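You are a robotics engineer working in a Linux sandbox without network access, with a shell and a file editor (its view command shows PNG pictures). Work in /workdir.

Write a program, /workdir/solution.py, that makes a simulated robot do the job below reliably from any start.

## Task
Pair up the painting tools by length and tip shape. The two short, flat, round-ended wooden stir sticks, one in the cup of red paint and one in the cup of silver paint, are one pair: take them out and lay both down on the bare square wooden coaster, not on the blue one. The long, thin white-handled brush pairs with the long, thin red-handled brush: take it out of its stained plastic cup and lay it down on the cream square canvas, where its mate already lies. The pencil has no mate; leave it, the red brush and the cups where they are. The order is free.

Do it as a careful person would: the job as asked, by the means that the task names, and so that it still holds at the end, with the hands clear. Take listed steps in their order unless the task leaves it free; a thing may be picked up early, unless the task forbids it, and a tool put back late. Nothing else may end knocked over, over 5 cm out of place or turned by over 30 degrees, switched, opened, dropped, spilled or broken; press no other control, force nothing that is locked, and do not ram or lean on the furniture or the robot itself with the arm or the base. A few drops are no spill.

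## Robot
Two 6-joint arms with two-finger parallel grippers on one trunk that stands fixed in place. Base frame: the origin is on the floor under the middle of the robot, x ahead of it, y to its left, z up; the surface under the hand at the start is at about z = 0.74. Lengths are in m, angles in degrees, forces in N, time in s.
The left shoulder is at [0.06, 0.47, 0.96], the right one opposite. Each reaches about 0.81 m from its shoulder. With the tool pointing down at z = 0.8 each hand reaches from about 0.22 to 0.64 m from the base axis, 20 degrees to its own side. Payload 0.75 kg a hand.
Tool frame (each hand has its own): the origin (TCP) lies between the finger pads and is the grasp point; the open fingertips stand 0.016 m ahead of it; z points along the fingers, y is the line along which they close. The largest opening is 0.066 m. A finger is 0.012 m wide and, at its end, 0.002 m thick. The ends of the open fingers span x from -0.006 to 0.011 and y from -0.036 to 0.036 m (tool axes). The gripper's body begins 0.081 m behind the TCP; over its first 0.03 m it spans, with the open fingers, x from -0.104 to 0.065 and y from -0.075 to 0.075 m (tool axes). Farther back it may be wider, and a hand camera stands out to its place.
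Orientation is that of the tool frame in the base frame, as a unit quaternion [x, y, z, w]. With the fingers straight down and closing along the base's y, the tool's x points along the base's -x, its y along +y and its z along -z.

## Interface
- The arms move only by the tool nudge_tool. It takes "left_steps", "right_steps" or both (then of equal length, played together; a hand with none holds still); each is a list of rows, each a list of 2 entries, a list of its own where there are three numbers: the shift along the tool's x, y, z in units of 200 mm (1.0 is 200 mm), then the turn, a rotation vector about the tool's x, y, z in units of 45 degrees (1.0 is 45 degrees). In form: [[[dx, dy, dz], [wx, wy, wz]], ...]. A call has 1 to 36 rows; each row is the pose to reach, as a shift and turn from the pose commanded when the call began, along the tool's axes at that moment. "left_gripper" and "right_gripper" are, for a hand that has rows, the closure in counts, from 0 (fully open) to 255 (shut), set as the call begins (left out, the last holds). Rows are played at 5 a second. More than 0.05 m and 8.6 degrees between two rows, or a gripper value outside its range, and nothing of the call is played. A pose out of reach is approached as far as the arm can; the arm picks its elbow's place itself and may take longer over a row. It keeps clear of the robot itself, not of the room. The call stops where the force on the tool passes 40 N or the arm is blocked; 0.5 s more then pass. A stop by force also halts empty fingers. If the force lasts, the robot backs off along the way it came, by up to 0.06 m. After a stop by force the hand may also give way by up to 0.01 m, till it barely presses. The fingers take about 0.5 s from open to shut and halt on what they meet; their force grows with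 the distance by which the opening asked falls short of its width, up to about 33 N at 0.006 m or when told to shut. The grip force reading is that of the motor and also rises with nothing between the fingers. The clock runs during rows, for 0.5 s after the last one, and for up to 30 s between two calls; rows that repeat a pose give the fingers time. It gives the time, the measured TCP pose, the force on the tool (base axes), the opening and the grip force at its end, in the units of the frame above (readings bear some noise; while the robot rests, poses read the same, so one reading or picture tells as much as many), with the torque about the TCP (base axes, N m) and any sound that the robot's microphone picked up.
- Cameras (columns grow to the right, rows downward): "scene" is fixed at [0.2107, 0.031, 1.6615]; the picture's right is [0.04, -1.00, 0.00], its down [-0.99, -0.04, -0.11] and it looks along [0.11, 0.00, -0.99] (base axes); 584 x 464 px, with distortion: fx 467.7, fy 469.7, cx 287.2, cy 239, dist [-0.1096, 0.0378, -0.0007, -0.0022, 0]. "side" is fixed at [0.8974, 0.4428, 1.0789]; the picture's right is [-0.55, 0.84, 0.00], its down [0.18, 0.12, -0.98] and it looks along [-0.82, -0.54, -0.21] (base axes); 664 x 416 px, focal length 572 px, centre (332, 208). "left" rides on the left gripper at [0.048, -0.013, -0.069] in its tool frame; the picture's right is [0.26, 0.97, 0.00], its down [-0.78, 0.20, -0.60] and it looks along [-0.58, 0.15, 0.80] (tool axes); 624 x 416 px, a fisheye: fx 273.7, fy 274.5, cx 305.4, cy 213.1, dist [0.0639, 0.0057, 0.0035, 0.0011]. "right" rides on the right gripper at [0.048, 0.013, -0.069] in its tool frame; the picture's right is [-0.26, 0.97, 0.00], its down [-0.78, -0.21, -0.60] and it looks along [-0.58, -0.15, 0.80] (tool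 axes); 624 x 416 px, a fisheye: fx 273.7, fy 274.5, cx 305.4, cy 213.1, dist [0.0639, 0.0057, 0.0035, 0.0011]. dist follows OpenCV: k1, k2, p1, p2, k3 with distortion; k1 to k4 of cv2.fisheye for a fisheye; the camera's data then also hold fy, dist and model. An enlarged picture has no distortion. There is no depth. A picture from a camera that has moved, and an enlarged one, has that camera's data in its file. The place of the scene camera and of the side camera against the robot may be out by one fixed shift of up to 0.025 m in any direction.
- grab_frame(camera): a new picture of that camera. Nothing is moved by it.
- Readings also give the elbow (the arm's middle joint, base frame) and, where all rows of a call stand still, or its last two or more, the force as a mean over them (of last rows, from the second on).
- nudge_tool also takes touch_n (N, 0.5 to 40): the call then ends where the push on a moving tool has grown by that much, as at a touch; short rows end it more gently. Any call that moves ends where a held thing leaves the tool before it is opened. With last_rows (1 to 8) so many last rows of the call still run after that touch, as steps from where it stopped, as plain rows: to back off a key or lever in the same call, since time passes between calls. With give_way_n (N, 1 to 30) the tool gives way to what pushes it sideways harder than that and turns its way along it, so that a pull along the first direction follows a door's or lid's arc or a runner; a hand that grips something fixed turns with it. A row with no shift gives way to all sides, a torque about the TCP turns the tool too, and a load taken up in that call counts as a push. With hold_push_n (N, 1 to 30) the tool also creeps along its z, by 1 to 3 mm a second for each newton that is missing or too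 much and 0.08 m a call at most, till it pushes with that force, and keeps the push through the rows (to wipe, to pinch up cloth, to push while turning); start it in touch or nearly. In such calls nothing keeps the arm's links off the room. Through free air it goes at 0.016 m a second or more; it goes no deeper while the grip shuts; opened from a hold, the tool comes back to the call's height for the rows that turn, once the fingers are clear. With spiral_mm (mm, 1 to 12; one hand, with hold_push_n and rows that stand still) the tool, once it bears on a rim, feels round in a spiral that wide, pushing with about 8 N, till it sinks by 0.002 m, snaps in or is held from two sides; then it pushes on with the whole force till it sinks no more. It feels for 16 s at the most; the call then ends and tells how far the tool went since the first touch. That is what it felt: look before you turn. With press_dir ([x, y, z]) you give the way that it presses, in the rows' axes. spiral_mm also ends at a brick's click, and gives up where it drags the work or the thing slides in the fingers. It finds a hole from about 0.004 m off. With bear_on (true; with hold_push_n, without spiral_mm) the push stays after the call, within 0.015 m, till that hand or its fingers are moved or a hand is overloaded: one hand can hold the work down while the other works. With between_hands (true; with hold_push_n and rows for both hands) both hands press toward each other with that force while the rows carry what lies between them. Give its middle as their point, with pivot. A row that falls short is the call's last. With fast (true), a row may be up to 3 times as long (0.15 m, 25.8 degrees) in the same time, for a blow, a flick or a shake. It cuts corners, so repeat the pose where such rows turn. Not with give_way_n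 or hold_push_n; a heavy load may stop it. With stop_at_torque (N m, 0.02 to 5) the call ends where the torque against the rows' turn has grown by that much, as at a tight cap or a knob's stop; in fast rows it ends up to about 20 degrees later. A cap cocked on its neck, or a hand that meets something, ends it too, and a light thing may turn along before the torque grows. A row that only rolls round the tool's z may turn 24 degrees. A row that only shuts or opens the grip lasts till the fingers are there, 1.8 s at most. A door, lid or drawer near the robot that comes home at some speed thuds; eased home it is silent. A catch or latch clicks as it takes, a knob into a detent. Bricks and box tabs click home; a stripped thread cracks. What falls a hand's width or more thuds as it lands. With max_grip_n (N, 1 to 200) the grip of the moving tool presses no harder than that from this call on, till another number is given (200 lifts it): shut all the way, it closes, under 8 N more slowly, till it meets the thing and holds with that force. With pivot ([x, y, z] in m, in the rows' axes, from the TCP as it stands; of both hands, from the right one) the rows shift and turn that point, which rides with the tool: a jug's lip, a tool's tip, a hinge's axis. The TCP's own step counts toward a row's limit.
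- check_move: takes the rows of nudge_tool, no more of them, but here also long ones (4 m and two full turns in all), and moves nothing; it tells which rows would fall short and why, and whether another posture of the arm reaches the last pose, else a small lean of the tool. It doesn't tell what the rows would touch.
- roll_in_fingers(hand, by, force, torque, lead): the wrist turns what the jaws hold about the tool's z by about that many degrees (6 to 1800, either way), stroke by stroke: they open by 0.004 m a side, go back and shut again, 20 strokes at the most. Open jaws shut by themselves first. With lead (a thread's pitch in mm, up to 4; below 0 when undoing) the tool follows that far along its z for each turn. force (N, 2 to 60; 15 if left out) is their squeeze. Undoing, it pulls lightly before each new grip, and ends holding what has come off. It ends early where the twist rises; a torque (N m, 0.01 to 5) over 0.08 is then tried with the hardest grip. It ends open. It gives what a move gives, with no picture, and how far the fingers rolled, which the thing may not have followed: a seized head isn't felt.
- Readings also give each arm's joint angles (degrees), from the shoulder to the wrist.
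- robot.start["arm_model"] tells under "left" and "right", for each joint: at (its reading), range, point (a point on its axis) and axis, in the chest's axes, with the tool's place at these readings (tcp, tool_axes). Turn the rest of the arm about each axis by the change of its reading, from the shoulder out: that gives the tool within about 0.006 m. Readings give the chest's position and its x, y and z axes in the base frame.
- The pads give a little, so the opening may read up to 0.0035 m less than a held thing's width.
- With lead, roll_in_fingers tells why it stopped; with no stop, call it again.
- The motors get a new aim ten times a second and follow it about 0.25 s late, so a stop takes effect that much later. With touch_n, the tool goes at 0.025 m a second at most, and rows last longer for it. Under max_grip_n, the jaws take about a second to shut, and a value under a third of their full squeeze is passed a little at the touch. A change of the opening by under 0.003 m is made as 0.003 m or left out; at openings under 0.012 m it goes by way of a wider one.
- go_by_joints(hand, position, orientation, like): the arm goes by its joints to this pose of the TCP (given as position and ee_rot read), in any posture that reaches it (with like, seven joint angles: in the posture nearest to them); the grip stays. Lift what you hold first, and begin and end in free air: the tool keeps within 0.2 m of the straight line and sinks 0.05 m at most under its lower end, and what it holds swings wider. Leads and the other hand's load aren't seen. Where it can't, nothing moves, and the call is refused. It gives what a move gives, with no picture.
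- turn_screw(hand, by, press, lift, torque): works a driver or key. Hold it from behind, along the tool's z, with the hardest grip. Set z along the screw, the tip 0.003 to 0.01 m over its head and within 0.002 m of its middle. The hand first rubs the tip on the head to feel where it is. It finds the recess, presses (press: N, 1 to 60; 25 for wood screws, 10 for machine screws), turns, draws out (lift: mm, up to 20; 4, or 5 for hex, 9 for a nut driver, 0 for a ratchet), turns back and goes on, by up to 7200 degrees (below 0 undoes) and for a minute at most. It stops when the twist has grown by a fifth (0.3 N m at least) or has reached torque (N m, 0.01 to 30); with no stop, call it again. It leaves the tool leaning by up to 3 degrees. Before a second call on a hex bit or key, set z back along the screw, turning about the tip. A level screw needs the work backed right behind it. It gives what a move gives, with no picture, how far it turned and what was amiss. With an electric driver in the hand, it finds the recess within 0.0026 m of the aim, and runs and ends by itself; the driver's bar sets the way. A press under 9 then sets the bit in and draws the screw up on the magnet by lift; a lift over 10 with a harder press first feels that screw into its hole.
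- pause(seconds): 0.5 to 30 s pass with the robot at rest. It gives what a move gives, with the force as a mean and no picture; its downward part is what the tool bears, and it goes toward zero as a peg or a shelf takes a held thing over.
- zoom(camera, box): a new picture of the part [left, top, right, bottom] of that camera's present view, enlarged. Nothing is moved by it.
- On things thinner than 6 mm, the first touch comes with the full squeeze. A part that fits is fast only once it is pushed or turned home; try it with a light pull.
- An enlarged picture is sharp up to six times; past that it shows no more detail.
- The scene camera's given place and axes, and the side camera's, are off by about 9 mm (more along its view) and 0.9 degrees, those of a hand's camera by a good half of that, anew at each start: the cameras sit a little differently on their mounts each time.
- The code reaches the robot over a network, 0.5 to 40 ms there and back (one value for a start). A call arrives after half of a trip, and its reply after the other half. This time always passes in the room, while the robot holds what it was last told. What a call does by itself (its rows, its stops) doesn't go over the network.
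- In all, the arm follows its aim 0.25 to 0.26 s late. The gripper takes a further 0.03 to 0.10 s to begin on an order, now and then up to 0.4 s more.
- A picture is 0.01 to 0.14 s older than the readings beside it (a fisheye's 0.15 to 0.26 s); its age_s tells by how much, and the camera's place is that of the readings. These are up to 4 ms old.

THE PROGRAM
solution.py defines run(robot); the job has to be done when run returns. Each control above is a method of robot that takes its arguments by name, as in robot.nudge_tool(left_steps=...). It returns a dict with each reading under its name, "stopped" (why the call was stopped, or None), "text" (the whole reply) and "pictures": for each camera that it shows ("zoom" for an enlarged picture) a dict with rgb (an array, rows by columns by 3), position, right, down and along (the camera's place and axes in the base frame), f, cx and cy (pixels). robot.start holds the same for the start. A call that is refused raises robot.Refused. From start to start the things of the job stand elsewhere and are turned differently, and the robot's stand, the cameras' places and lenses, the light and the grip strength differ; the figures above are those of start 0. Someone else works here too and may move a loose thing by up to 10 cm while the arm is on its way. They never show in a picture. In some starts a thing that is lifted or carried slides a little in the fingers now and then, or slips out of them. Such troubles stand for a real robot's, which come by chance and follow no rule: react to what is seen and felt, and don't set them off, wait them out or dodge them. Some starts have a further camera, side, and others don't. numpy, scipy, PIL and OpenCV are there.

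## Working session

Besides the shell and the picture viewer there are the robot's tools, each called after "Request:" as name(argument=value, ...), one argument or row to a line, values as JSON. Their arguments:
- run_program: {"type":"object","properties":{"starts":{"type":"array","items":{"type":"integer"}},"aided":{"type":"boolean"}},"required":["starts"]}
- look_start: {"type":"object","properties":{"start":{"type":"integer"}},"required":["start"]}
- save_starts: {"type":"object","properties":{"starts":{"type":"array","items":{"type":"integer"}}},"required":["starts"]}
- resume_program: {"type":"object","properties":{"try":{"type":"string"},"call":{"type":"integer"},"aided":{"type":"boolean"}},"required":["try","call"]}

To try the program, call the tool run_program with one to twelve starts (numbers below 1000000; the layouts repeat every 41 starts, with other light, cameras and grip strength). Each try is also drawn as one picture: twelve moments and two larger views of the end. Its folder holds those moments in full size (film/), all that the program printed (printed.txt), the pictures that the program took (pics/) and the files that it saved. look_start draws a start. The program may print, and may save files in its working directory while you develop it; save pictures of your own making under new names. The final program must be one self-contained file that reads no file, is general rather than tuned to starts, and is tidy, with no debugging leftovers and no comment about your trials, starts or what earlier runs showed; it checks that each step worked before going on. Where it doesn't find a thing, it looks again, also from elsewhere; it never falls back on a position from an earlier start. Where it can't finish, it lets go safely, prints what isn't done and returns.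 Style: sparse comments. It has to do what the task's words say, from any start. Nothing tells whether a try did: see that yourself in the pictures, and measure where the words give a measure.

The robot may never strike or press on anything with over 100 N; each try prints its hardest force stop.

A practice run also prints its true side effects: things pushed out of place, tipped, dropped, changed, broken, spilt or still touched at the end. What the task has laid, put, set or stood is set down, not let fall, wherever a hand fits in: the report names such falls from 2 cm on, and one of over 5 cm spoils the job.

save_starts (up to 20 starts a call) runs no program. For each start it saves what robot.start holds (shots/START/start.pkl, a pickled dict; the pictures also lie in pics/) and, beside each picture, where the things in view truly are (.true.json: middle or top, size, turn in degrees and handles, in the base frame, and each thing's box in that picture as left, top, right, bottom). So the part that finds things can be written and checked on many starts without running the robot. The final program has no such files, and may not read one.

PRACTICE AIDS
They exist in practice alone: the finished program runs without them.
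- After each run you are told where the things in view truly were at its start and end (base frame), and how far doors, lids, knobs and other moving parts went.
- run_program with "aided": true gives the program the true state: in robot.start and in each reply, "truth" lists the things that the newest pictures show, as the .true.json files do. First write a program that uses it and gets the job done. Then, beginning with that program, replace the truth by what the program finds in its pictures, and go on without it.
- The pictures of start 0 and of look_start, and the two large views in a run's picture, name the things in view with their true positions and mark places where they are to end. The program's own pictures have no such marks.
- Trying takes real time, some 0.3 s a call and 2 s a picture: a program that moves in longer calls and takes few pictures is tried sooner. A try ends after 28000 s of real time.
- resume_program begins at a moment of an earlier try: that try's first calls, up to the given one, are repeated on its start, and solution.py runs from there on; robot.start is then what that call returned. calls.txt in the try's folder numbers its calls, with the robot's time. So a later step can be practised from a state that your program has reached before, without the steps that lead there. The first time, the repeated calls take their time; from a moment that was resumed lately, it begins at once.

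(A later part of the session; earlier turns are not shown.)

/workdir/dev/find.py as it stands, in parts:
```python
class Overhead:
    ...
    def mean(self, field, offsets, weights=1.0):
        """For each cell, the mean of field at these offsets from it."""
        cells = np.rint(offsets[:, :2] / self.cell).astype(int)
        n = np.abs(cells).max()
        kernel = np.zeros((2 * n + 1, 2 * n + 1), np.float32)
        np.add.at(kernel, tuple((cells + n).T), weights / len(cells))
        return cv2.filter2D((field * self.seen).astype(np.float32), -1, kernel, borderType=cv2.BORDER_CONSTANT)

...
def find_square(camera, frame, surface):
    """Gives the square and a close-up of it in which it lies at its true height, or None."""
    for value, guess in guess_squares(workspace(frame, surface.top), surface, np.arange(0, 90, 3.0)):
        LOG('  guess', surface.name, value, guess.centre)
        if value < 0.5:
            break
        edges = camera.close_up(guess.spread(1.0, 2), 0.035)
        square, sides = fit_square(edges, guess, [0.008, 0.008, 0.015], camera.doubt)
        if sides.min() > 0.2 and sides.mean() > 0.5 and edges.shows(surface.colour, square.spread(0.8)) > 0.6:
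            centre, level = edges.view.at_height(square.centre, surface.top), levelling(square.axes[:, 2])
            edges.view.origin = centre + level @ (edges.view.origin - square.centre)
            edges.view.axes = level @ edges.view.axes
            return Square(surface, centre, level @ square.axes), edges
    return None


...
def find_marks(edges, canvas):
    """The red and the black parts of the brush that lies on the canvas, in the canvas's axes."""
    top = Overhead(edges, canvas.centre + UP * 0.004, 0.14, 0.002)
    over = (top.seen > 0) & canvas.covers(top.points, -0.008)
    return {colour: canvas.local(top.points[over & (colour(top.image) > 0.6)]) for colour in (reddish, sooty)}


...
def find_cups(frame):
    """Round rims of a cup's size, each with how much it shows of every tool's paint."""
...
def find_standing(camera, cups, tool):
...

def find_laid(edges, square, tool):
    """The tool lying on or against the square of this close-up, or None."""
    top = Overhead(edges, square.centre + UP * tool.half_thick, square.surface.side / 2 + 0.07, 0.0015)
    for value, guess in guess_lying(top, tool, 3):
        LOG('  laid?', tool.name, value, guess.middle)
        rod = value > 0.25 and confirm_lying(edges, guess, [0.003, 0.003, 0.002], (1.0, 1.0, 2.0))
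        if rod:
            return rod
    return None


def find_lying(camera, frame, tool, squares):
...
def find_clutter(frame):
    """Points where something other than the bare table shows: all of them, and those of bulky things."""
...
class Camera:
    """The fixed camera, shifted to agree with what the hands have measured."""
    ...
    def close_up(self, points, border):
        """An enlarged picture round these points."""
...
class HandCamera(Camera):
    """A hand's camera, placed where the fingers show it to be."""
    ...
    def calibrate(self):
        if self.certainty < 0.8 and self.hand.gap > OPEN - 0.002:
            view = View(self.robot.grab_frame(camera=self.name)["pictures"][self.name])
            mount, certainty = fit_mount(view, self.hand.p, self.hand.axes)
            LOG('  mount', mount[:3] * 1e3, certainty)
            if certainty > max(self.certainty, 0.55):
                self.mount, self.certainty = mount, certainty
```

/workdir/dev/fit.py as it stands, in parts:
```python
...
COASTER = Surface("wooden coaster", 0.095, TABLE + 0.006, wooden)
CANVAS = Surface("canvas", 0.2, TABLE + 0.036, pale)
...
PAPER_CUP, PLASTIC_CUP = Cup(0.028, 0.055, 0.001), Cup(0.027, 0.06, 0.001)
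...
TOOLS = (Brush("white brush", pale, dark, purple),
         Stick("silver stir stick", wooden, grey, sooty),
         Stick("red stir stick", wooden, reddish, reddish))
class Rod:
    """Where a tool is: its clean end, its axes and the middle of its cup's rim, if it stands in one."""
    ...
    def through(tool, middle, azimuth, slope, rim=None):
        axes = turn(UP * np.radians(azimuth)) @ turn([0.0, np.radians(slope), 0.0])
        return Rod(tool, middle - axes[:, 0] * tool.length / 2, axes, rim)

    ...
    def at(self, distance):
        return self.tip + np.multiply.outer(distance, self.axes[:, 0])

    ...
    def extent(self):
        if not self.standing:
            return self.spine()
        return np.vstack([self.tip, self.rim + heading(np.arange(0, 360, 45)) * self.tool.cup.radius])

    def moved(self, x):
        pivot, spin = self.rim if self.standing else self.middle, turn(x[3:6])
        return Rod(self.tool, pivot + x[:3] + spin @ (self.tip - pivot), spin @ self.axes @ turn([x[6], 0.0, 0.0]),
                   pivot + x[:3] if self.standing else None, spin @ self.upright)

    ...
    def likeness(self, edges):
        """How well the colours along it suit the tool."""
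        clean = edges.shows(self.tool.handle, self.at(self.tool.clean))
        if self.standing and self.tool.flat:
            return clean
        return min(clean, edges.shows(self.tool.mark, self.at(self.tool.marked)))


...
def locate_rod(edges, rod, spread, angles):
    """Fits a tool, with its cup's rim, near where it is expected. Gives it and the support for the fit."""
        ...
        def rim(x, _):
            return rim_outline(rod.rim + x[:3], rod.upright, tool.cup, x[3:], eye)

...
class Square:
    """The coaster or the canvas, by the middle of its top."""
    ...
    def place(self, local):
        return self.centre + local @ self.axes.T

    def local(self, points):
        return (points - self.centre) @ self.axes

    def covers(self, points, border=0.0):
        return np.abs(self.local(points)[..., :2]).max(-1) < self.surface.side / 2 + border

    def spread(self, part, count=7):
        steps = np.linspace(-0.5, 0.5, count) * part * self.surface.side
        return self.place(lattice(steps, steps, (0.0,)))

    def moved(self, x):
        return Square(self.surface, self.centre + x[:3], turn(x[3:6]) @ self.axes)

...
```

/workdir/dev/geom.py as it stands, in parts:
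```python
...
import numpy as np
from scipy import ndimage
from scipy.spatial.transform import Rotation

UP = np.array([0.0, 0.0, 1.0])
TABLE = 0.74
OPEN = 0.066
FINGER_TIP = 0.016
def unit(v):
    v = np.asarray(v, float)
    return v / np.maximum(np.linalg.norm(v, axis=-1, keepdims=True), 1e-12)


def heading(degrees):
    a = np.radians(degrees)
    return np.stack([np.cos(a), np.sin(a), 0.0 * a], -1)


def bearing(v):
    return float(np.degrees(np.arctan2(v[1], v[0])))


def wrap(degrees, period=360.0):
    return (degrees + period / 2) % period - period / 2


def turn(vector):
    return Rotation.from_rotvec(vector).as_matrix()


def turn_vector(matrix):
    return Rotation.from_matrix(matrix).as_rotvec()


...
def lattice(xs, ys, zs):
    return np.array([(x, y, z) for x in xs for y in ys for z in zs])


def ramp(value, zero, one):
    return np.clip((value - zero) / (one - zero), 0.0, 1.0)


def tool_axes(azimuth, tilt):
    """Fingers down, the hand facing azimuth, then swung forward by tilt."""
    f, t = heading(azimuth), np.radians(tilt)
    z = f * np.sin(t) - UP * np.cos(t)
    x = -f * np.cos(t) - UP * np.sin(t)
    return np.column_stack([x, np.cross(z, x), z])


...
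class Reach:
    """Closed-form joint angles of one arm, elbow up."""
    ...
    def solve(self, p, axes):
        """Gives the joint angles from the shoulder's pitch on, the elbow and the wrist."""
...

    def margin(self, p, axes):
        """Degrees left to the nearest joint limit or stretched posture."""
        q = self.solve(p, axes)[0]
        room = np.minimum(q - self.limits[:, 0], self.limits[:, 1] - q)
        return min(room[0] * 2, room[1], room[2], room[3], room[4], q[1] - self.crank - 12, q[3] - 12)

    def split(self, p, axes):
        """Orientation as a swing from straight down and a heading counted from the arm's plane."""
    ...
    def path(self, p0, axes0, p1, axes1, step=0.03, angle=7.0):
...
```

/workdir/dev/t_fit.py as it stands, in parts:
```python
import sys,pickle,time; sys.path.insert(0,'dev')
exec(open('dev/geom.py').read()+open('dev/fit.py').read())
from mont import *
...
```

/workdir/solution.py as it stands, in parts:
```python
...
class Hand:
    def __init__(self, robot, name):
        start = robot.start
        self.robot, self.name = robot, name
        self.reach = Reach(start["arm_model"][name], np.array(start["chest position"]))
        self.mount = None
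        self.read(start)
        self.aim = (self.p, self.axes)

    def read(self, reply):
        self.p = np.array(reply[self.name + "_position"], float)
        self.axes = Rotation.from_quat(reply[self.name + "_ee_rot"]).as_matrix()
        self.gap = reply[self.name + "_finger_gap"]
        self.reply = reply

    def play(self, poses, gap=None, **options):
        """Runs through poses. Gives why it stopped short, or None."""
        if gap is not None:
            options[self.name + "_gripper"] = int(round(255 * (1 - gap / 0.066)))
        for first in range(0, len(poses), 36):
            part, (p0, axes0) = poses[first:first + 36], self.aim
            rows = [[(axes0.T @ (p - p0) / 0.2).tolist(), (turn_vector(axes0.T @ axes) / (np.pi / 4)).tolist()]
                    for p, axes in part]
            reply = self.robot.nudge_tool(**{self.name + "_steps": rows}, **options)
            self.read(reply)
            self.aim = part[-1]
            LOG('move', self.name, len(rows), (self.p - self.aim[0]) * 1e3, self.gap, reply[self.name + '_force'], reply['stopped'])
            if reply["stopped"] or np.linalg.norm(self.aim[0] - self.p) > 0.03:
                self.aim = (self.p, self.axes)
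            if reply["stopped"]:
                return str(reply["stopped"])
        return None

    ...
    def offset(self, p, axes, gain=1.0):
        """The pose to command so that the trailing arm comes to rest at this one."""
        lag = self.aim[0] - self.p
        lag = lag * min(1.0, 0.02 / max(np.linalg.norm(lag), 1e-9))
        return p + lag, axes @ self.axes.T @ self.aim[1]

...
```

```bash
cd /workdir && cat > dev/plan.py <<'EOF'


class Layout:
    """What one survey of the table has found."""

    def __init__(self):
        self.squares, self.rods, self.cups = {}, {}, []
        self.busy = self.bulky = np.zeros((0, 3))

    def shift(self, by):
        self.squares = {surface: square.moved(np.r_[by, 0, 0, 0]) for surface, square in self.squares.items()}
        self.rods = {tool: rod.moved(np.r_[by, np.zeros(4)]) for tool, rod in self.rods.items()}
        self.cups = [cup + by for cup in self.cups]
        self.busy, self.bulky = self.busy + by, self.bulky + by

    def knows(self, tool):
        return tool in self.rods and tool.goal in self.squares

    def done(self, tool):
        if not self.knows(tool) or self.rods[tool].standing:
            return False
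        rod, square = self.rods[tool], self.squares[tool.goal]
        return square.covers(rod.middle, -0.012) and square.covers(rod.spine()).mean() > 0.64

    def company(self, tool):
        """Points of what already lies where this tool is to go."""
        square = self.squares[tool.goal]
        points = [square.place(local[::4]) for local in square.marks.values()]
        points += [rod.spine() for other, rod in self.rods.items()
                   if other is not tool and not rod.standing and square.covers(rod.spine(), 0.01).any()]
        return np.vstack(points + [np.zeros((0, 3))])


class Terrain:
    """Heights of what stands on the table, widened for safety. Unknown things may be low or tall."""

    CELL, CORNER, CELLS = 0.005, np.array([-0.2, -0.9]), (260, 360)

    def __init__(self, layout, without):
        known = [lattice(np.arange(-0.2, 0.17, 0.01), np.arange(-0.9, 0.9, 0.01), (0.835,))]
        known += [square.spread(1.0, 30) for square in layout.squares.values()]
        known += [rod.spine() + UP * tool.half_thick for tool, rod in layout.rods.items() if tool is not without]
        known += [np.r_[cup[:2], TABLE + PLASTIC_CUP.height] + heading(np.arange(0, 360, 15)) * radius
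                  for cup in layout.cups for radius in (0.01, 0.028)]
        unknown = layout.bulky
        for square in layout.squares.values():
            unknown = unknown[~square.covers(unknown, 0.012)]
        for cup in layout.cups:
            unknown = unknown[np.linalg.norm(unknown[:, :2] - cup[:2], axis=1) > 0.05]
        self.low, self.tall = (self.heights(np.vstack(known + [unknown * [1, 1, 0] + UP * (TABLE + height)]))
                               for height in (0.036, 0.1))

    def cells(self, points):
        cells = np.rint((points[:, :2] - self.CORNER) / self.CELL).astype(int)
        return tuple(np.clip(cells, 0, np.array(self.CELLS) - 1).T)

    def heights(self, points):
        grid = np.full(self.CELLS, TABLE, np.float32)
        np.maximum.at(grid, self.cells(points), points[:, 2])
        for k in range(7):
            kernel = cv2.getStructuringElement(cv2.MORPH_RECT if k % 2 else cv2.MORPH_CROSS, (3, 3))
            grid = np.maximum(grid, cv2.dilate(grid, kernel) - (0.0 if k < 3 else 0.015))
        return grid

    def room(self, points, tall=False):
        return float((points[:, 2] - (self.tall if tall else self.low)[self.cells(points)]).min())


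HAND_BODY = np.vstack([
    lattice((-0.02, 0.02), (-0.03, 0.0, 0.03), (-0.045,)),
    lattice((-0.03, 0.03), np.linspace(-0.075, 0.075, 7), (-0.081, -0.111)),
    lattice((-0.104, -0.08, -0.055), (-0.03, 0.0, 0.03), (-0.081, -0.14)),
    lattice((0.045, 0.065), (-0.025, 0.0, 0.025), (-0.064, -0.085, -0.111)),
    lattice((-0.045, 0.045), (-0.04, 0.0, 0.04), (-0.15, -0.2))])
FINGER_ENDS = lattice((-0.005, 0.005), (-0.008, 0.008), (FINGER_TIP,))
NARROW = 0.028
HOVER = 0.035
STAND_OFF = 0.085


class Hold:
    """How a tool sits in the fingers: gripped so far from its clean end, at this angle to them and this far out."""

    def __init__(self, tool, station, angle, depth):
        self.tool, self.station, self.angle, self.depth = tool, station, angle, depth
        a = np.radians(angle)
        along, across = np.array([-np.sin(a), 0.0, np.cos(a)]), np.array([0.0, np.sign(angle), 0.0])
        self.axes = np.column_stack([along, across, np.cross(along, across)])
        self.tip = np.array([0.0, 0.0, depth]) - along * station

    @staticmethod
    def of(rod, p, axes):
        tip, along = axes.T @ (rod.tip - p), axes.T @ rod.axes[:, 0]
        station = -tip[0] / along[0]
        return Hold(rod.tool, station, np.degrees(np.arctan2(-along[0], along[2])), tip[2] + station * along[2])

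    def hand_for(self, rod):
        axes = rod.axes @ self.axes.T
        return rod.tip - axes @ self.tip, axes

    def rod_in(self, p, axes):
        return Rod(self.tool, p + axes @ self.tip, axes @ self.axes)

    def laying(self, spot, azimuth, dip):
        """The hand's pose with the fingertips and the tool's far end on the surface and its middle over spot."""
        slope, lever = 0.0, max(self.tool.length - self.station, 0.06)
        for _ in range(3):
            rod = Rod.through(self.tool, spot, azimuth, slope + dip)
            p, axes = self.hand_for(rod)
            lift = spot[2] - (p + FINGER_ENDS @ axes.T)[:, 2].min()
            slope = np.degrees(np.clip((rod.at(self.station)[2] + lift - spot[2] - self.tool.half_thick) / lever, 0, 0.3))
        return p + UP * lift, axes


def strain(reach, terrain, poses):
    """How awkward these poses are for an arm; inf if one is out of reach or touches something."""
    margin, points = np.inf, []
    for p, axes in poses:
        angles, elbow, wrist = reach.solve(p, axes)
        margin = min(margin, reach.margin(angles))
        if margin < 2:
            return np.inf
        points += [p + HAND_BODY @ axes.T, wrist + np.linspace(0, 0.8, 7)[:, None] * (elbow - wrist) - UP * 0.045]
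    points = np.vstack(points)
    room = terrain.room(points)
    if room < 0.004:
        return np.inf
    return (3 * ramp(margin, 22, 0) ** 2 + 4 * ramp(room, 0.045, 0) ** 2
            + 0.6 * ramp(terrain.room(points, tall=True), 0.0, -0.02))


def way_out(rod):
    """The shift that takes a tool out of its cup, or off what it lies on."""
    if not rod.standing:
        return UP * 0.03
    direction = UP * 1.3 - rod.axes[:, 0]
    return direction * (rod.rim[2] + 0.024 - rod.at(rod.tool.length)[2]) / direction[2]


def grips(hands, terrain, rod):
    """The ways to take a tool, easiest first, as (cost, hand, hold)."""
    tool = rod.tool
    if rod.standing:
        holds = [(((angle - 60) / 25) ** 2 + 2.0 * (sign < 0), Hold(tool, tool.grip, sign * angle, 0.004))
                 for angle in range(30, 76, 4) for sign in (1, -1)]
    else:
        holds = [(((angle - 90) / 20) ** 2 + 0.5 * (sign < 0) + 0.2 * abs(k),
                  Hold(tool, tool.grip + 0.02 + 0.017 * k, sign * angle, FINGER_TIP - tool.half_thick))
                 for angle in (90, 78, 66, 54) for sign in (1, -1) for k in (-1, 0, 1)]
    options = []
    for hand in hands:
        for cost, hold in holds:
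            p, axes = hold.hand_for(rod)
            cost += strain(hand.reach, terrain, [(p, axes), (p - axes[:, 2] * STAND_OFF, axes), (p + way_out(rod), axes)])
            if not rod.standing:
                cost += 4 * ramp(terrain.room(p + lattice((0.0,), (-0.012, 0.012), (0.0,)) @ axes.T), 0.008, -0.03)
            if np.isfinite(cost):
                options.append((cost, hand, hold))
    return sorted(options, key=lambda option: option[0])


def lanes(tool, square, company, first_of_two):
    """The places for a tool on a square, best first, as (cost, spot, azimuth)."""
    half, azimuths = square.surface.side / 2, bearing(square.axes[:, 0]) + np.arange(5, 360, 10)
    offsets = np.array([-0.5, 0.5]) * tool.spacing if first_of_two else np.linspace(-0.68, 0.68, 25) * half
    if len(company) > 2:
        along = np.linalg.svd(company[:, :2] - company[:, :2].mean(0), full_matrices=False)[2][0]
        azimuths = bearing(along) + np.arange(0, 360, 10)
    places = []
    for azimuth in azimuths:
        for offset in offsets:
            spot = square.centre + heading(azimuth + 90) * offset
            spine = Rod.through(tool, spot, azimuth, 0.0).spine()
            gap = np.linalg.norm(spine[:, None, :2] - company[:, :2], axis=2).min(initial=1.0)
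            places.append((1.5 * (offset / half) ** 2 + 2 * (1 - square.covers(spine).mean())
                           + 9 * ramp(gap, tool.spacing, 0.3 * tool.spacing) ** 1.5, spot, azimuth))
    return sorted(places, key=lambda place: place[0])


Plan = namedtuple("Plan", "cost hand hold spot azimuth dip")


def best_plan(terrain, options, places, afterwards=lambda spot, azimuth: 0.0):
    """Pairs a grip with a place. With a dip, the tool's far end lands first and it turns in the fingers."""
    best = Plan(np.inf, *[None] * 5)
    for place_cost, spot, azimuth in places:
        later = None
        for grip_cost, hand, hold in options:
            for dip in (0.0, 8.0, 16.0):
                cost = place_cost + grip_cost + dip / 6
                if cost + (later or 0.0) >= best.cost:
                    break
                p, axes = hold.laying(spot, azimuth, dip)
                cost += strain(hand.reach, terrain, [(p, axes), (p + UP * HOVER, axes)])
                if cost < best.cost:
                    later = afterwards(spot, azimuth) if later is None else later
                    if cost + later < best.cost:
                        best = Plan(cost + later, hand, hold, spot, azimuth, dip)
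    return best if best.hand else None
EOF
cat > dev/job.py <<'EOF'


class Interrupted(Exception):
    pass


class Hand:
    def __init__(self, robot, name):
        start = robot.start
        self.robot, self.name, self.side = robot, name, 1 if name == "left" else -1
        self.reach = Reach(start["arm_model"][name], np.array(start["chest position"]))
        self.read(start)
        self.aim = (self.p, self.axes)
        self.hold, self.parked = None, False
        self.camera = HandCamera(robot, self)

    def read(self, reply):
        self.p = np.array(reply[self.name + "_position"], float)
        self.axes = Rotation.from_quat(reply[self.name + "_ee_rot"]).as_matrix()
        self.gap = reply[self.name + "_finger_gap"]

    def play(self, poses, gap=None, **options):
        self.parked = False
        if gap is not None:
            options[self.name + "_gripper"] = int(round(255 * (1 - gap / OPEN)))
        for first in range(0, len(poses), 36):
            part, (p0, axes0) = poses[first:first + 36], self.aim
            rows = [[(axes0.T @ (p - p0) / 0.2).tolist(), (turn_vector(axes0.T @ axes) / (np.pi / 4)).tolist()]
                    for p, axes in part]
            try:
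                reply = self.robot.nudge_tool(**{self.name + "_steps": rows}, **options)
            except self.robot.Refused as why:
                raise Interrupted(why) from None
            self.read(reply)
            self.aim = part[-1]
            LOG('  move', self.name, len(rows), self.p, (self.p - self.aim[0]) * 1e3, np.degrees(np.linalg.norm(turn_vector(self.axes.T @ self.aim[1]))), self.gap, reply[self.name + '_force'], reply['stopped'], reply['time_s'])
            if reply["stopped"] or np.linalg.norm(self.aim[0] - self.p) > 0.04:
                self.aim = (self.p, self.axes)
            if self.hold and self.gap < 0.002:
                self.hold = None
                raise Interrupted("it slipped out of the fingers")
            if reply["stopped"]:
                raise Interrupted(reply["stopped"])

    def route(self, waypoints, step, start=None):
        poses = [start or self.aim]
        for p, axes in waypoints:
            poses += self.reach.path(*poses[-1], p, axes, step)
        return poses[1:] + poses[-1:]

    def go(self, *waypoints, step=0.03, **options):
        self.play(self.route(waypoints, step), **options)

    def fingers(self, gap, rows=3, **options):
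        self.play([self.aim] * rows, gap=gap, **options)

    def offset(self, p, axes):
        """The pose to command so that the trailing arm comes to rest at this one."""
        lag = self.aim[0] - self.p
        return p + unit(lag) * min(np.linalg.norm(lag), 0.025), axes @ self.axes.T @ self.aim[1]

    def settle(self, p, axes, within, tries=3):
        for _ in range(tries):
            self.go(self.offset(p, axes), step=0.015)
            if np.linalg.norm(self.p - p) < within:
                break

    def rise(self, shift):
        """Friction holds the arm back when it starts upward, so it is asked again for what it lacks."""
        goal = self.p + shift
        self.go((self.aim[0] + shift, self.aim[1]), step=0.012)
        if goal[2] - self.p[2] > 0.005:
            self.go((self.aim[0] + UP * (goal[2] - self.p[2]), self.aim[1]), step=0.012)

    def sink(self, p, axes):
        """Goes down to p, and a little further until the surface holds the fingertips up."""
        target, axes = self.offset(p, axes)
        for extra in (0.003, 0.009, 0.015):
            self.go((target - UP * extra, axes), step=0.005)
            if self.p[2] > p[2] - extra + 0.005:
                break

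    def travel(self, p, axes, height=0.94, **options):
        (p0, axes0), level = self.aim, max(p[2], height)
        self.go((np.r_[p0[:2], max(p0[2], height)], axes0), (np.r_[p[:2], level], axes), (p, axes), step=0.04, **options)

    def park(self):
        """Out of the fixed camera's view of the table; low if there is something to drop."""
        if self.parked:
            return
        if self.hold:
            self.travel(*self.hold.laying(np.array([0.33, 0.5 * self.side, 0.86]), 0.0 if self.hold.angle > 0 else 180.0, 0.0), 0.9)
        else:
            self.travel(np.array([0.27, 0.58 * self.side, 1.05]), tool_axes(0, 0), 0.97, gap=OPEN)
            if np.linalg.norm(self.p - self.aim[0]) > 0.015:
                self.aim = (self.p, self.axes)
        self.parked = True


class Job:
    def __init__(self, robot):
        self.hands = [Hand(robot, name) for name in ("right", "left")]
        self.scene = Camera(robot, "scene")
        self.layout = Layout()
        self.shifts, self.cups = [], {}
        self.tries = dict.fromkeys(TOOLS, 0)
        self.handled = set()

    def viewpoints(self):
        """The fixed camera, then the free hands' cameras from above the table."""
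        for hand in self.hands:
            hand.park()
        yield self.scene
        yield self.scene
        for x, y in ((0.42, 0.08), (0.3, 0.22)):
            for hand in self.hands:
                if not hand.hold:
                    hand.travel(np.array([x, y * hand.side, 0.97]), tool_axes(-15 * hand.side, -10))
                    hand.camera.calibrate()
                    yield hand.camera
                    hand.park()

    def survey(self):
        layout, held = Layout(), [hand.hold.tool for hand in self.hands if hand.hold]
        wanted = [tool for tool in TOOLS if tool not in held]
        for camera in self.viewpoints():
            frame, close_ups = camera.frame(), {}
            KEEP('survey', None)
            cups = find_cups(frame)
            if not len(layout.busy):
                layout.busy, layout.bulky = find_clutter(frame)
            layout.cups += [place for value, place, _ in cups if value > 0.45]
            for surface in (COASTER, CANVAS):
                if surface not in layout.squares or any(t.goal is surface and t not in layout.rods for t in wanted):
                    found = find_square(camera, frame, surface)
                    if found:
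                        close_ups[surface] = found
                        layout.squares[surface] = found[0]
            for tool in wanted:
                rod = layout.rods.get(tool)
                if not rod and tool in self.handled and tool.goal in close_ups:
                    rod = find_laid(*close_ups[tool.goal], tool)
                rod = rod or find_standing(camera, cups, tool) or find_lying(camera, frame, tool, layout.squares.values())
                if rod:
                    layout.rods[tool] = rod
                    if rod.standing:
                        self.cups[tool] = rod.rim
            if all(tool.goal in layout.squares for tool in held) and (held or all(map(layout.knows, wanted))):
                break
        layout.cups += self.cups.values()
        self.layout = layout
        for hand in self.hands:
            hand.park()
        SURVEY(self)

    def register(self, mapped, measured):
        """Moves the map, and the fixed camera with it, to where a hand has found a thing."""
        self.shifts.append(self.scene.shift + (measured - mapped) * [1, 1, 0])
        by = np.median(self.shifts, 0) - self.scene.shift
        self.scene.shift = self.scene.shift + by
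        self.cups = {tool: rim + by for tool, rim in self.cups.items()}
        self.layout.shift(by)
        LOG('register', (measured - mapped) * 1e3, self.scene.shift * 1e3)

    def plan(self, tool, options=None):
        layout = self.layout
        terrain, square = Terrain(layout, tool), layout.squares[tool.goal]
        options = options or grips(self.hands, terrain, layout.rods[tool])
        company = layout.company(tool)
        mates = [other for other in TOOLS if other is not tool and other.goal is tool.goal and not layout.done(other)]
        if not mates or len(company):
            return best_plan(terrain, options, lanes(tool, square, company, False))
        mate = mates[0]
        mate_terrain = Terrain(layout, mate)
        mate_options = grips(self.hands, mate_terrain, layout.rods[mate]) if mate in layout.rods else []

        def afterwards(spot, azimuth):
            opposite = [(0.0, 2 * square.centre - spot, azimuth + flip) for flip in (0, 180)]
            plan = best_plan(mate_terrain, mate_options, opposite)
            return min(plan.cost, 12.0) if plan else 12.0

        return best_plan(terrain, options, lanes(tool, square, company, True), afterwards)

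    def sight(self, hand, rod, spread, angle, border):
        edges = hand.camera.close_up(rod.extent(), border)
        KEEP('sight ' + rod.tool.name, hand)
        seen, support = locate_rod(edges, rod, spread, angle)
        return seen if support > 0.45 and seen.likeness(edges) > 0.4 else None

    def fetch(self, plan):
        """Closes in on a tool, looking again at each stage, and grips it. Gives it as last seen."""
        hand, hold = plan.hand, plan.hold
        mapped = self.layout.rods[hold.tool]
        p, axes = hold.hand_for(mapped)
        hand.travel(p - axes[:, 2] * STAND_OFF, axes, gap=OPEN)
        hand.camera.calibrate()
        rod = self.sight(hand, mapped, [0.017, 0.017, 0.008 if mapped.standing else 0.012], 4.0, 0.03)
        if not rod:
            raise Interrupted("it is not where it was seen")
        self.register(*((mapped.rim, rod.rim) if rod.standing else (mapped.middle, rod.middle)))
        for back in (0.04, 0.0) if rod.standing else (0.045, 0.02):
            p, axes = hold.hand_for(rod)
            hand.settle(p - axes[:, 2] * back, axes, 0.01 if back > 0.03 else 0.003, tries=2)
            seen = self.sight(hand, rod, [0.004] * 3, 1.5, 0.01)
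            if not seen and back > 0.03:
                raise Interrupted("it is not where it was seen")
            rod = seen or rod
        p = rod.at(hold.station) - axes[:, 2] * hold.depth
        if not rod.standing:
            hand.fingers(NARROW)
            hand.settle(p + UP * 0.012, axes, 0.003, tries=2)
            hand.sink(p, axes)
        elif np.linalg.norm(p - hand.p) > 0.003:
            hand.settle(p, axes, 0.0025)
        self.handled.add(hold.tool)
        hand.fingers(0.0, rows=7, max_grip_n=15)
        if not 0.003 < hand.gap < 0.013:
            raise Interrupted("the fingers missed it")
        hand.hold = Hold.of(rod, hand.p, hand.axes)
        LOG('gripped', hand.gap, hand.hold.station, hand.hold.angle, hand.hold.depth)
        del self.layout.rods[hold.tool]
        return rod

    def carry(self, plan):
        """Takes the held tool to just over its place, no higher than needed."""
        hand, hold, terrain = plan.hand, plan.hand.hold, Terrain(self.layout, plan.hold.tool)
        p, axes = hold.laying(plan.spot, plan.azimuth, plan.dip)
        hover, lag = p + UP * (HOVER + 0.0012 * plan.dip), hand.aim[0] - hand.p
        for level in hover[2] + np.arange(0.0, 0.13, 0.015):
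            first, rest = np.r_[hand.p[:2], max(hand.p[2], level)], [(np.r_[p[:2], level], axes), (hover, axes)]
            poses = hand.route([(first, hand.axes)] + rest, 0.015, (hand.p, hand.axes))
            points = np.vstack([np.vstack([hold.rod_in(q, a).spine(), q + np.vstack([HAND_BODY, FINGER_ENDS]) @ a.T])
                                for q, a in poses[1:]])
            if terrain.room(points) > 0.013:
                break
        LOG('carry level', level - hover[2], terrain.room(points))
        hand.go((first + lag, hand.aim[1]), *rest, step=0.025)

    def set_down(self, plan, level=np.eye(3)):
        hand = plan.hand
        p, axes = hand.hold.laying(plan.spot, plan.azimuth, plan.dip)
        axes = level.T @ axes
        hand.settle(p + UP * 0.014, axes, 0.004, tries=2)
        hand.sink(p, axes)
        LOG('down', (hand.p - p) * 1e3, plan.spot, plan.azimuth)
        TRUTH('down', plan)
        hand.hold = None
        hand.fingers(NARROW, rows=4)
        hand.rise(UP * 0.05)

    def deliver(self, hand):
        """One try at laying the held tool in its place. Looks the table over again if the place has moved."""
        tool = hand.hold.tool
        if tool.goal not in self.layout.squares:
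            return False
        plan = self.plan(tool, [(0.0, hand, hand.hold)])
        if not plan:
            return False
        LOG('PLAN lay', tool.name, plan.spot, plan.azimuth, plan.dip, plan.cost)
        self.carry(plan)
        mapped = self.layout.squares[tool.goal]
        square, level = (refind_coaster if tool.goal is COASTER else refind_canvas)(hand.camera, mapped) or (None, None)
        KEEP('hover ' + tool.name, hand)
        TRUTH('hover', plan)
        if square:
            turned = wrap(bearing(square.axes[:, 0]) - bearing(mapped.axes[:, 0]))
            LOG('refound', (square.centre - mapped.centre) * 1e3, turned)
        if not square or np.linalg.norm(square.centre - mapped.centre) > 0.035 or abs(turned) > 15:
            if not self.confirmed:
                self.survey()
                again = self.layout.squares.get(tool.goal)
                self.confirmed = again is not None and np.linalg.norm(again.centre - mapped.centre) < 0.008
                return True
        if square:
            self.register(mapped.centre, square.centre)
            self.set_down(plan._replace(spot=square.place(mapped.local(plan.spot)), azimuth=plan.azimuth + turned), level)
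        else:
            self.set_down(plan)
        return True

    def put_aside(self, hand):
        """Lays the held tool on a clear part of the table, where both hands may reach it."""
        tool, layout = hand.hold.tool, self.layout
        taken = cKDTree(np.vstack([layout.busy] + [square.spread(1.0, 30) for square in layout.squares.values()])[:, :2])
        places = []
        for spot in lattice(np.arange(0.3, 0.6, 0.03), np.arange(-0.45, 0.46, 0.03), (TABLE,)):
            for azimuth in range(0, 360, 30):
                gap = taken.query(Rod.through(tool, spot, azimuth, 0.0).spine()[:, :2])[0].min()
                places.append((4 * np.linalg.norm(spot[:2] - [0.4, 0.0]) + 9 * ramp(gap, 0.03, 0.0), spot, azimuth))
        plan = best_plan(Terrain(layout, tool), [(0.0, hand, hand.hold)], sorted(places, key=lambda place: place[0]))
        if plan:
            self.carry(plan)
            self.set_down(plan)

    def move(self, plan):
        hand, tool = plan.hand, plan.hold.tool
        self.confirmed = False
        steps = [lambda: hand.rise(way_out(self.fetch(plan)))]
        steps += [lambda: self.deliver(hand)] * 5 + [lambda: self.put_aside(hand)] * 2
        for step in steps:
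            try:
                step()
            except Interrupted as why:
                print(f"{tool.name}: {why}")
                self.back_off(hand)
            if not hand.hold:
                break

    def back_off(self, hand):
        try:
            if not hand.hold:
                hand.fingers(max(hand.gap, NARROW))
            hand.rise(UP * 0.03)
        except Interrupted as why:
            print(f"{hand.name} hand: {why}")

    def next_plan(self):
        for tool in TOOLS:
            if self.layout.knows(tool) and not self.layout.done(tool) and self.tries[tool] < 5:
                plan = self.plan(tool)
                if plan:
                    LOG('PLAN', tool.name, plan.hand.name, plan.hold.angle, plan.hold.station, plan.spot, plan.azimuth, plan.dip, plan.cost)
                    self.tries[tool] += 1
                    return plan
        return None

    def work(self):
        while True:
            self.survey()
            plan = self.next_plan()
            if not plan:
                break
            self.move(plan)
        for tool in TOOLS:
            if not self.layout.done(tool):
                print(f"Not done: the {tool.name} is not seen lying on the {tool.goal.name}.")


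def run(robot):
    Job(robot).work()
EOF
python3 - <<'EOF'
s=open('dev/geom.py').read()
s=s.replace('''    def margin(self, p, axes):
        """Degrees left to the nearest joint limit or stretched posture."""
        q = self.solve(p, axes)[0]
''','''    def margin(self, q):
        """Degrees left to the nearest joint limit or stretched posture."""
''')
s=s.replace("from scipy import ndimage\n","from scipy import ndimage\nfrom scipy.spatial import cKDTree\n")
open('dev/geom.py','w').write(s)
s=open('dev/find.py').read()
s=s.replace('''            return Square(surface, centre, level @ square.axes), edges
''','''            square = Square(surface, centre, level @ square.axes)
            if surface is CANVAS:
                square.marks = find_marks(edges, square)
            return square, edges
''')
s=s.replace("def find_laid(edges, square, tool):","def find_laid(square, edges, tool):")
open('dev/find.py','w').write(s)
s=open('dev/fit.py').read()
s=s.replace("return Square(self.surface, self.centre + x[:3], turn(x[3:6]) @ self.axes)","return Square(self.surface, self.centre + x[:3], turn(x[3:6]) @ self.axes, self.marks)")
open('dev/fit.py','w').write(s)
EOF
cat > dev/dbg.py <<'EOF'


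import pickle, time, os
np.set_printoptions(precision=3, suppress=True, linewidth=200)
_LOG, _KEPT, _TRUTH, _ROBOT = [], [], {}, []
_NAMES = {'white brush': 'art brush', 'silver stir stick': 'silver stir stick', 'red stir stick': 'red stir stick', 'wooden coaster': 'square coaster', 'canvas': 'stretched canvas'}


def LOG(*a):
    _LOG.append(' '.join(str(np.round(x, 4)) if isinstance(x, (float, np.floating)) else str(x) for x in a))


def KEEP(tag, hand):
    _KEPT[-1].update(tag=tag, hand=hand and hand.name, p=hand and hand.p, axes=hand and hand.axes, gap=hand and hand.gap, mount=hand and hand.camera.mount)


def SURVEY(job):
    L = job.layout
    for k, v in list(L.squares.items()) + list(L.rods.items()):
        c = v.centre if isinstance(v, Square) else v.middle
        t = _TRUTH.get(_NAMES[k.name])
        LOG('SEEN', k.name, c, round(bearing(v.axes[:, 0])), getattr(v, 'standing', ''), isinstance(v, Rod) and L.done(k), *(('err', (c - t['centre']) * 1e3, t['yaw'], t['tilt']) if t else ()))


def TRUTH(tag, plan):
    if _TRUTH:
        _ROBOT[0].grab_frame(camera='scene')
        hand = plan.hand; t = _TRUTH[_NAMES[plan.hold.tool.name]]; rod = hand.hold.rod_in(hand.p, hand.axes)
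        LOG('TRUTH', tag, t['centre'], t['yaw'], t['tilt'], t.get('foot_top_z'), 'exp', rod.middle, round(bearing(rod.axes[:, 0]) - 90), round(np.degrees(np.arccos(-rod.axes[2, 0]))), 'goal', _TRUTH[_NAMES[plan.hold.tool.goal.name]]['centre'])


class _Spy:
    def __init__(s, robot):
        s._r = robot; s.start = robot.start; s.Refused = robot.Refused; s.n = 0; s.read = robot.start
    def __getattr__(s, name):
        def call(**kw):
            r = getattr(s._r, name)(**kw); s.n += 1
            for t in r.get('truth') or []: _TRUTH[t['name']] = t
            if 'left_position' in r: s.read = r
            if r.get('stopped') or 'sound' in r.get('text', '') or 'short' in r.get('text', ''): _LOG.append('TEXT ' + ' | '.join(l for l in r['text'].split('\n') if not l.startswith(('left_', 'right_', 'chest', 'time_s')))[:600])
            for c, p in (r.get('pictures') or {}).items():
                _KEPT.append(dict(pic=p, cam=kw.get('camera'), zoom=name == 'zoom', n=s.n, tag='', truth=dict(_TRUTH), read={k: v for k, v in s.read.items() if k not in ('pictures', 'truth', 'text', 'arm_model')}))
                _LOG.append(f'  pic {len(_KEPT) - 1} call {s.n} {name} {kw}')
            return r
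        return call


_run = run


def run(robot):
    try:
        _ROBOT.append(_Spy(robot))
        _run(_ROBOT[0])
    finally:
        open('log.txt', 'w').write('\n'.join(_LOG) + '\n')
        pickle.dump(_KEPT, open('log.pkl', 'wb'))
EOF
cat > dev/build.sh <<'EOF'
#!/bin/bash
# build.sh dev [extra.py]  |  build.sh final
cd /workdir
if [ "$1" = final ]; then cat dev/{geom,fit,find,plan,job}.py | grep -vE '^\s*(LOG|KEEP|SURVEY|TRUTH)\(' > solution.py
else cat dev/{geom,fit,find,plan,job}.py $2 dev/dbg.py > solution.py; fi
python3 -m py_compile solution.py && wc -l solution.py; rm -rf __pycache__
EOF
chmod +x dev/build.sh; dev/build.sh dev; df -h /workdir | tail -1; du -sh runs
```

```text
1439 solution.py
/dev/vda        252G  2.3G   79G   3% /
724M	runs
```

Request:
run_program(
  starts=[7],
  aided=true,
)

```text
start 7: the program ran to its end; ended at 259 s after 162 calls; force stops 1, the hardest at 40 N; side effects: none; picture: runs/007_start7/film.png
truly, at the start (base frame, m): red stir stick middle [0.296, 0.039, 0.791], turned -45.0 degrees; square coaster middle [0.516, -0.047, 0.743], turned 63.0 degrees; silver stir stick middle [0.333, -0.127, 0.791], turned 11.0 degrees; art brush middle [0.504, 0.158, 0.814], turned 110.0 degrees; stretched canvas middle [0.31, 0.25, 0.758], turned -90.0 degrees; silver paint cup middle [0.33, -0.11, 0.768], turned -90.0 degrees; craft brush middle [0.347, 0.25, 0.78], turned -90.0 degrees; pencil middle [0.3, -0.2, 0.744], turned -90.0 degrees; red paint cup middle [0.31, 0.05, 0.768], turned -30.0 degrees; stained cup middle [0.48, 0.15, 0.771], turned -90.0 degrees; sponge middle [0.495, -0.225, 0.756]; gold paint flip lid middle [0.532, 0.346, 0.836], turned to -0.0 degrees (shut 0.0, open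 150.0); gold paint cap middle [0.532, 0.346, 0.824], turned -1.0 degrees; gold paint bottle middle [0.532, 0.346, 0.784], turned -1.0 degrees; pearl paint flip lid middle [0.557, 0.402, 0.836], turned to -0.0 degrees (shut 0.0, open 150.0); sanding block middle [0.595, -0.225, 0.755], turned -86.0 degrees
truly, at the end (base frame, m): red stir stick middle [0.539, 0.155, 0.741], turned 176.0 degrees; square coaster middle [0.509, -0.055, 0.743], turned 64.0 degrees; silver stir stick middle [0.495, -0.067, 0.747], turned -121.0 degrees; art brush middle [0.306, 0.204, 0.78], turned 87.0 degrees; stretched canvas middle [0.309, 0.246, 0.758], turned -91.0 degrees; black paint flip lid middle [0.455, -0.735, 0.836], turned to -0.0 degrees (shut 0.0, open 150.0); black paint cap middle [0.455, -0.735, 0.824], turned -115.0 degrees; white paint flip lid middle [0.501, -0.7, 0.836], turned to -0.0 degrees (shut 0.0, open 150.0); white paint cap middle [0.501, -0.7, 0.824], turned -101.0 degrees; blue paint flip lid middle [0.547, -0.665, 0.836], turned to -0.0 degrees (shut 0.0, open 150.0); black paint bottle middle [0.455, -0.735, 0.784], turned -115.0 degrees; blue paint cap middle [0.547, -0.665, 0.824], turned -87.0 degrees; kitchen scale tare button middle [0.458, -0.44, 0.759], slid to -0.0 (shut 0.0, open 0.002); white paint bottle middle [0.501, -0.7, 0.784], turned -101.0 degrees; round blank middle [0.505, -0.555, 0.743], turned -90.0 degrees; blue paint bottle middle [0.547, -0.665, 0.784], turned -87.0 degrees
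truly, parts that move: gold paint flip lid turns from 0 (shut) to 150 (open) degrees: -0 at the start, -0 to -0 on the way, -0 at the end; pearl paint flip lid turns from 0 (shut) to 150 (open) degrees: -0 at the start, -0 to -0 on the way, -0 at the end; black paint flip lid turns from 0 (shut) to 150 (open) degrees: -0 at the start, -0 to -0 on the way, -0 at the end; kitchen scale tare button slides from 0 (shut) to 2 (open) mm: -0 at the start, -0 to -0 on the way, -0 at the end; white paint flip lid turns from 0 (shut) to 150 (open) degrees: -0 at the start, -0 to -0 on the way, -0 at the end; blue paint flip lid turns from 0 (shut) to 150 (open) degrees: -0 at the start, -0 to -0 on the way, -0 at the end
red stir stick: stopped in row 1 (left hand): the force on the tool passed its limit at 40 N (the readings are from after the stop); the commanded pose is now the measured one
red stir stick: it is not where it was seen
red stir stick: it is not where it was seen
red stir stick: it is not where it was seen
red stir stick: it is not where it was seen
Not done: the red stir stick is not seen lying on the wooden coaster.
```

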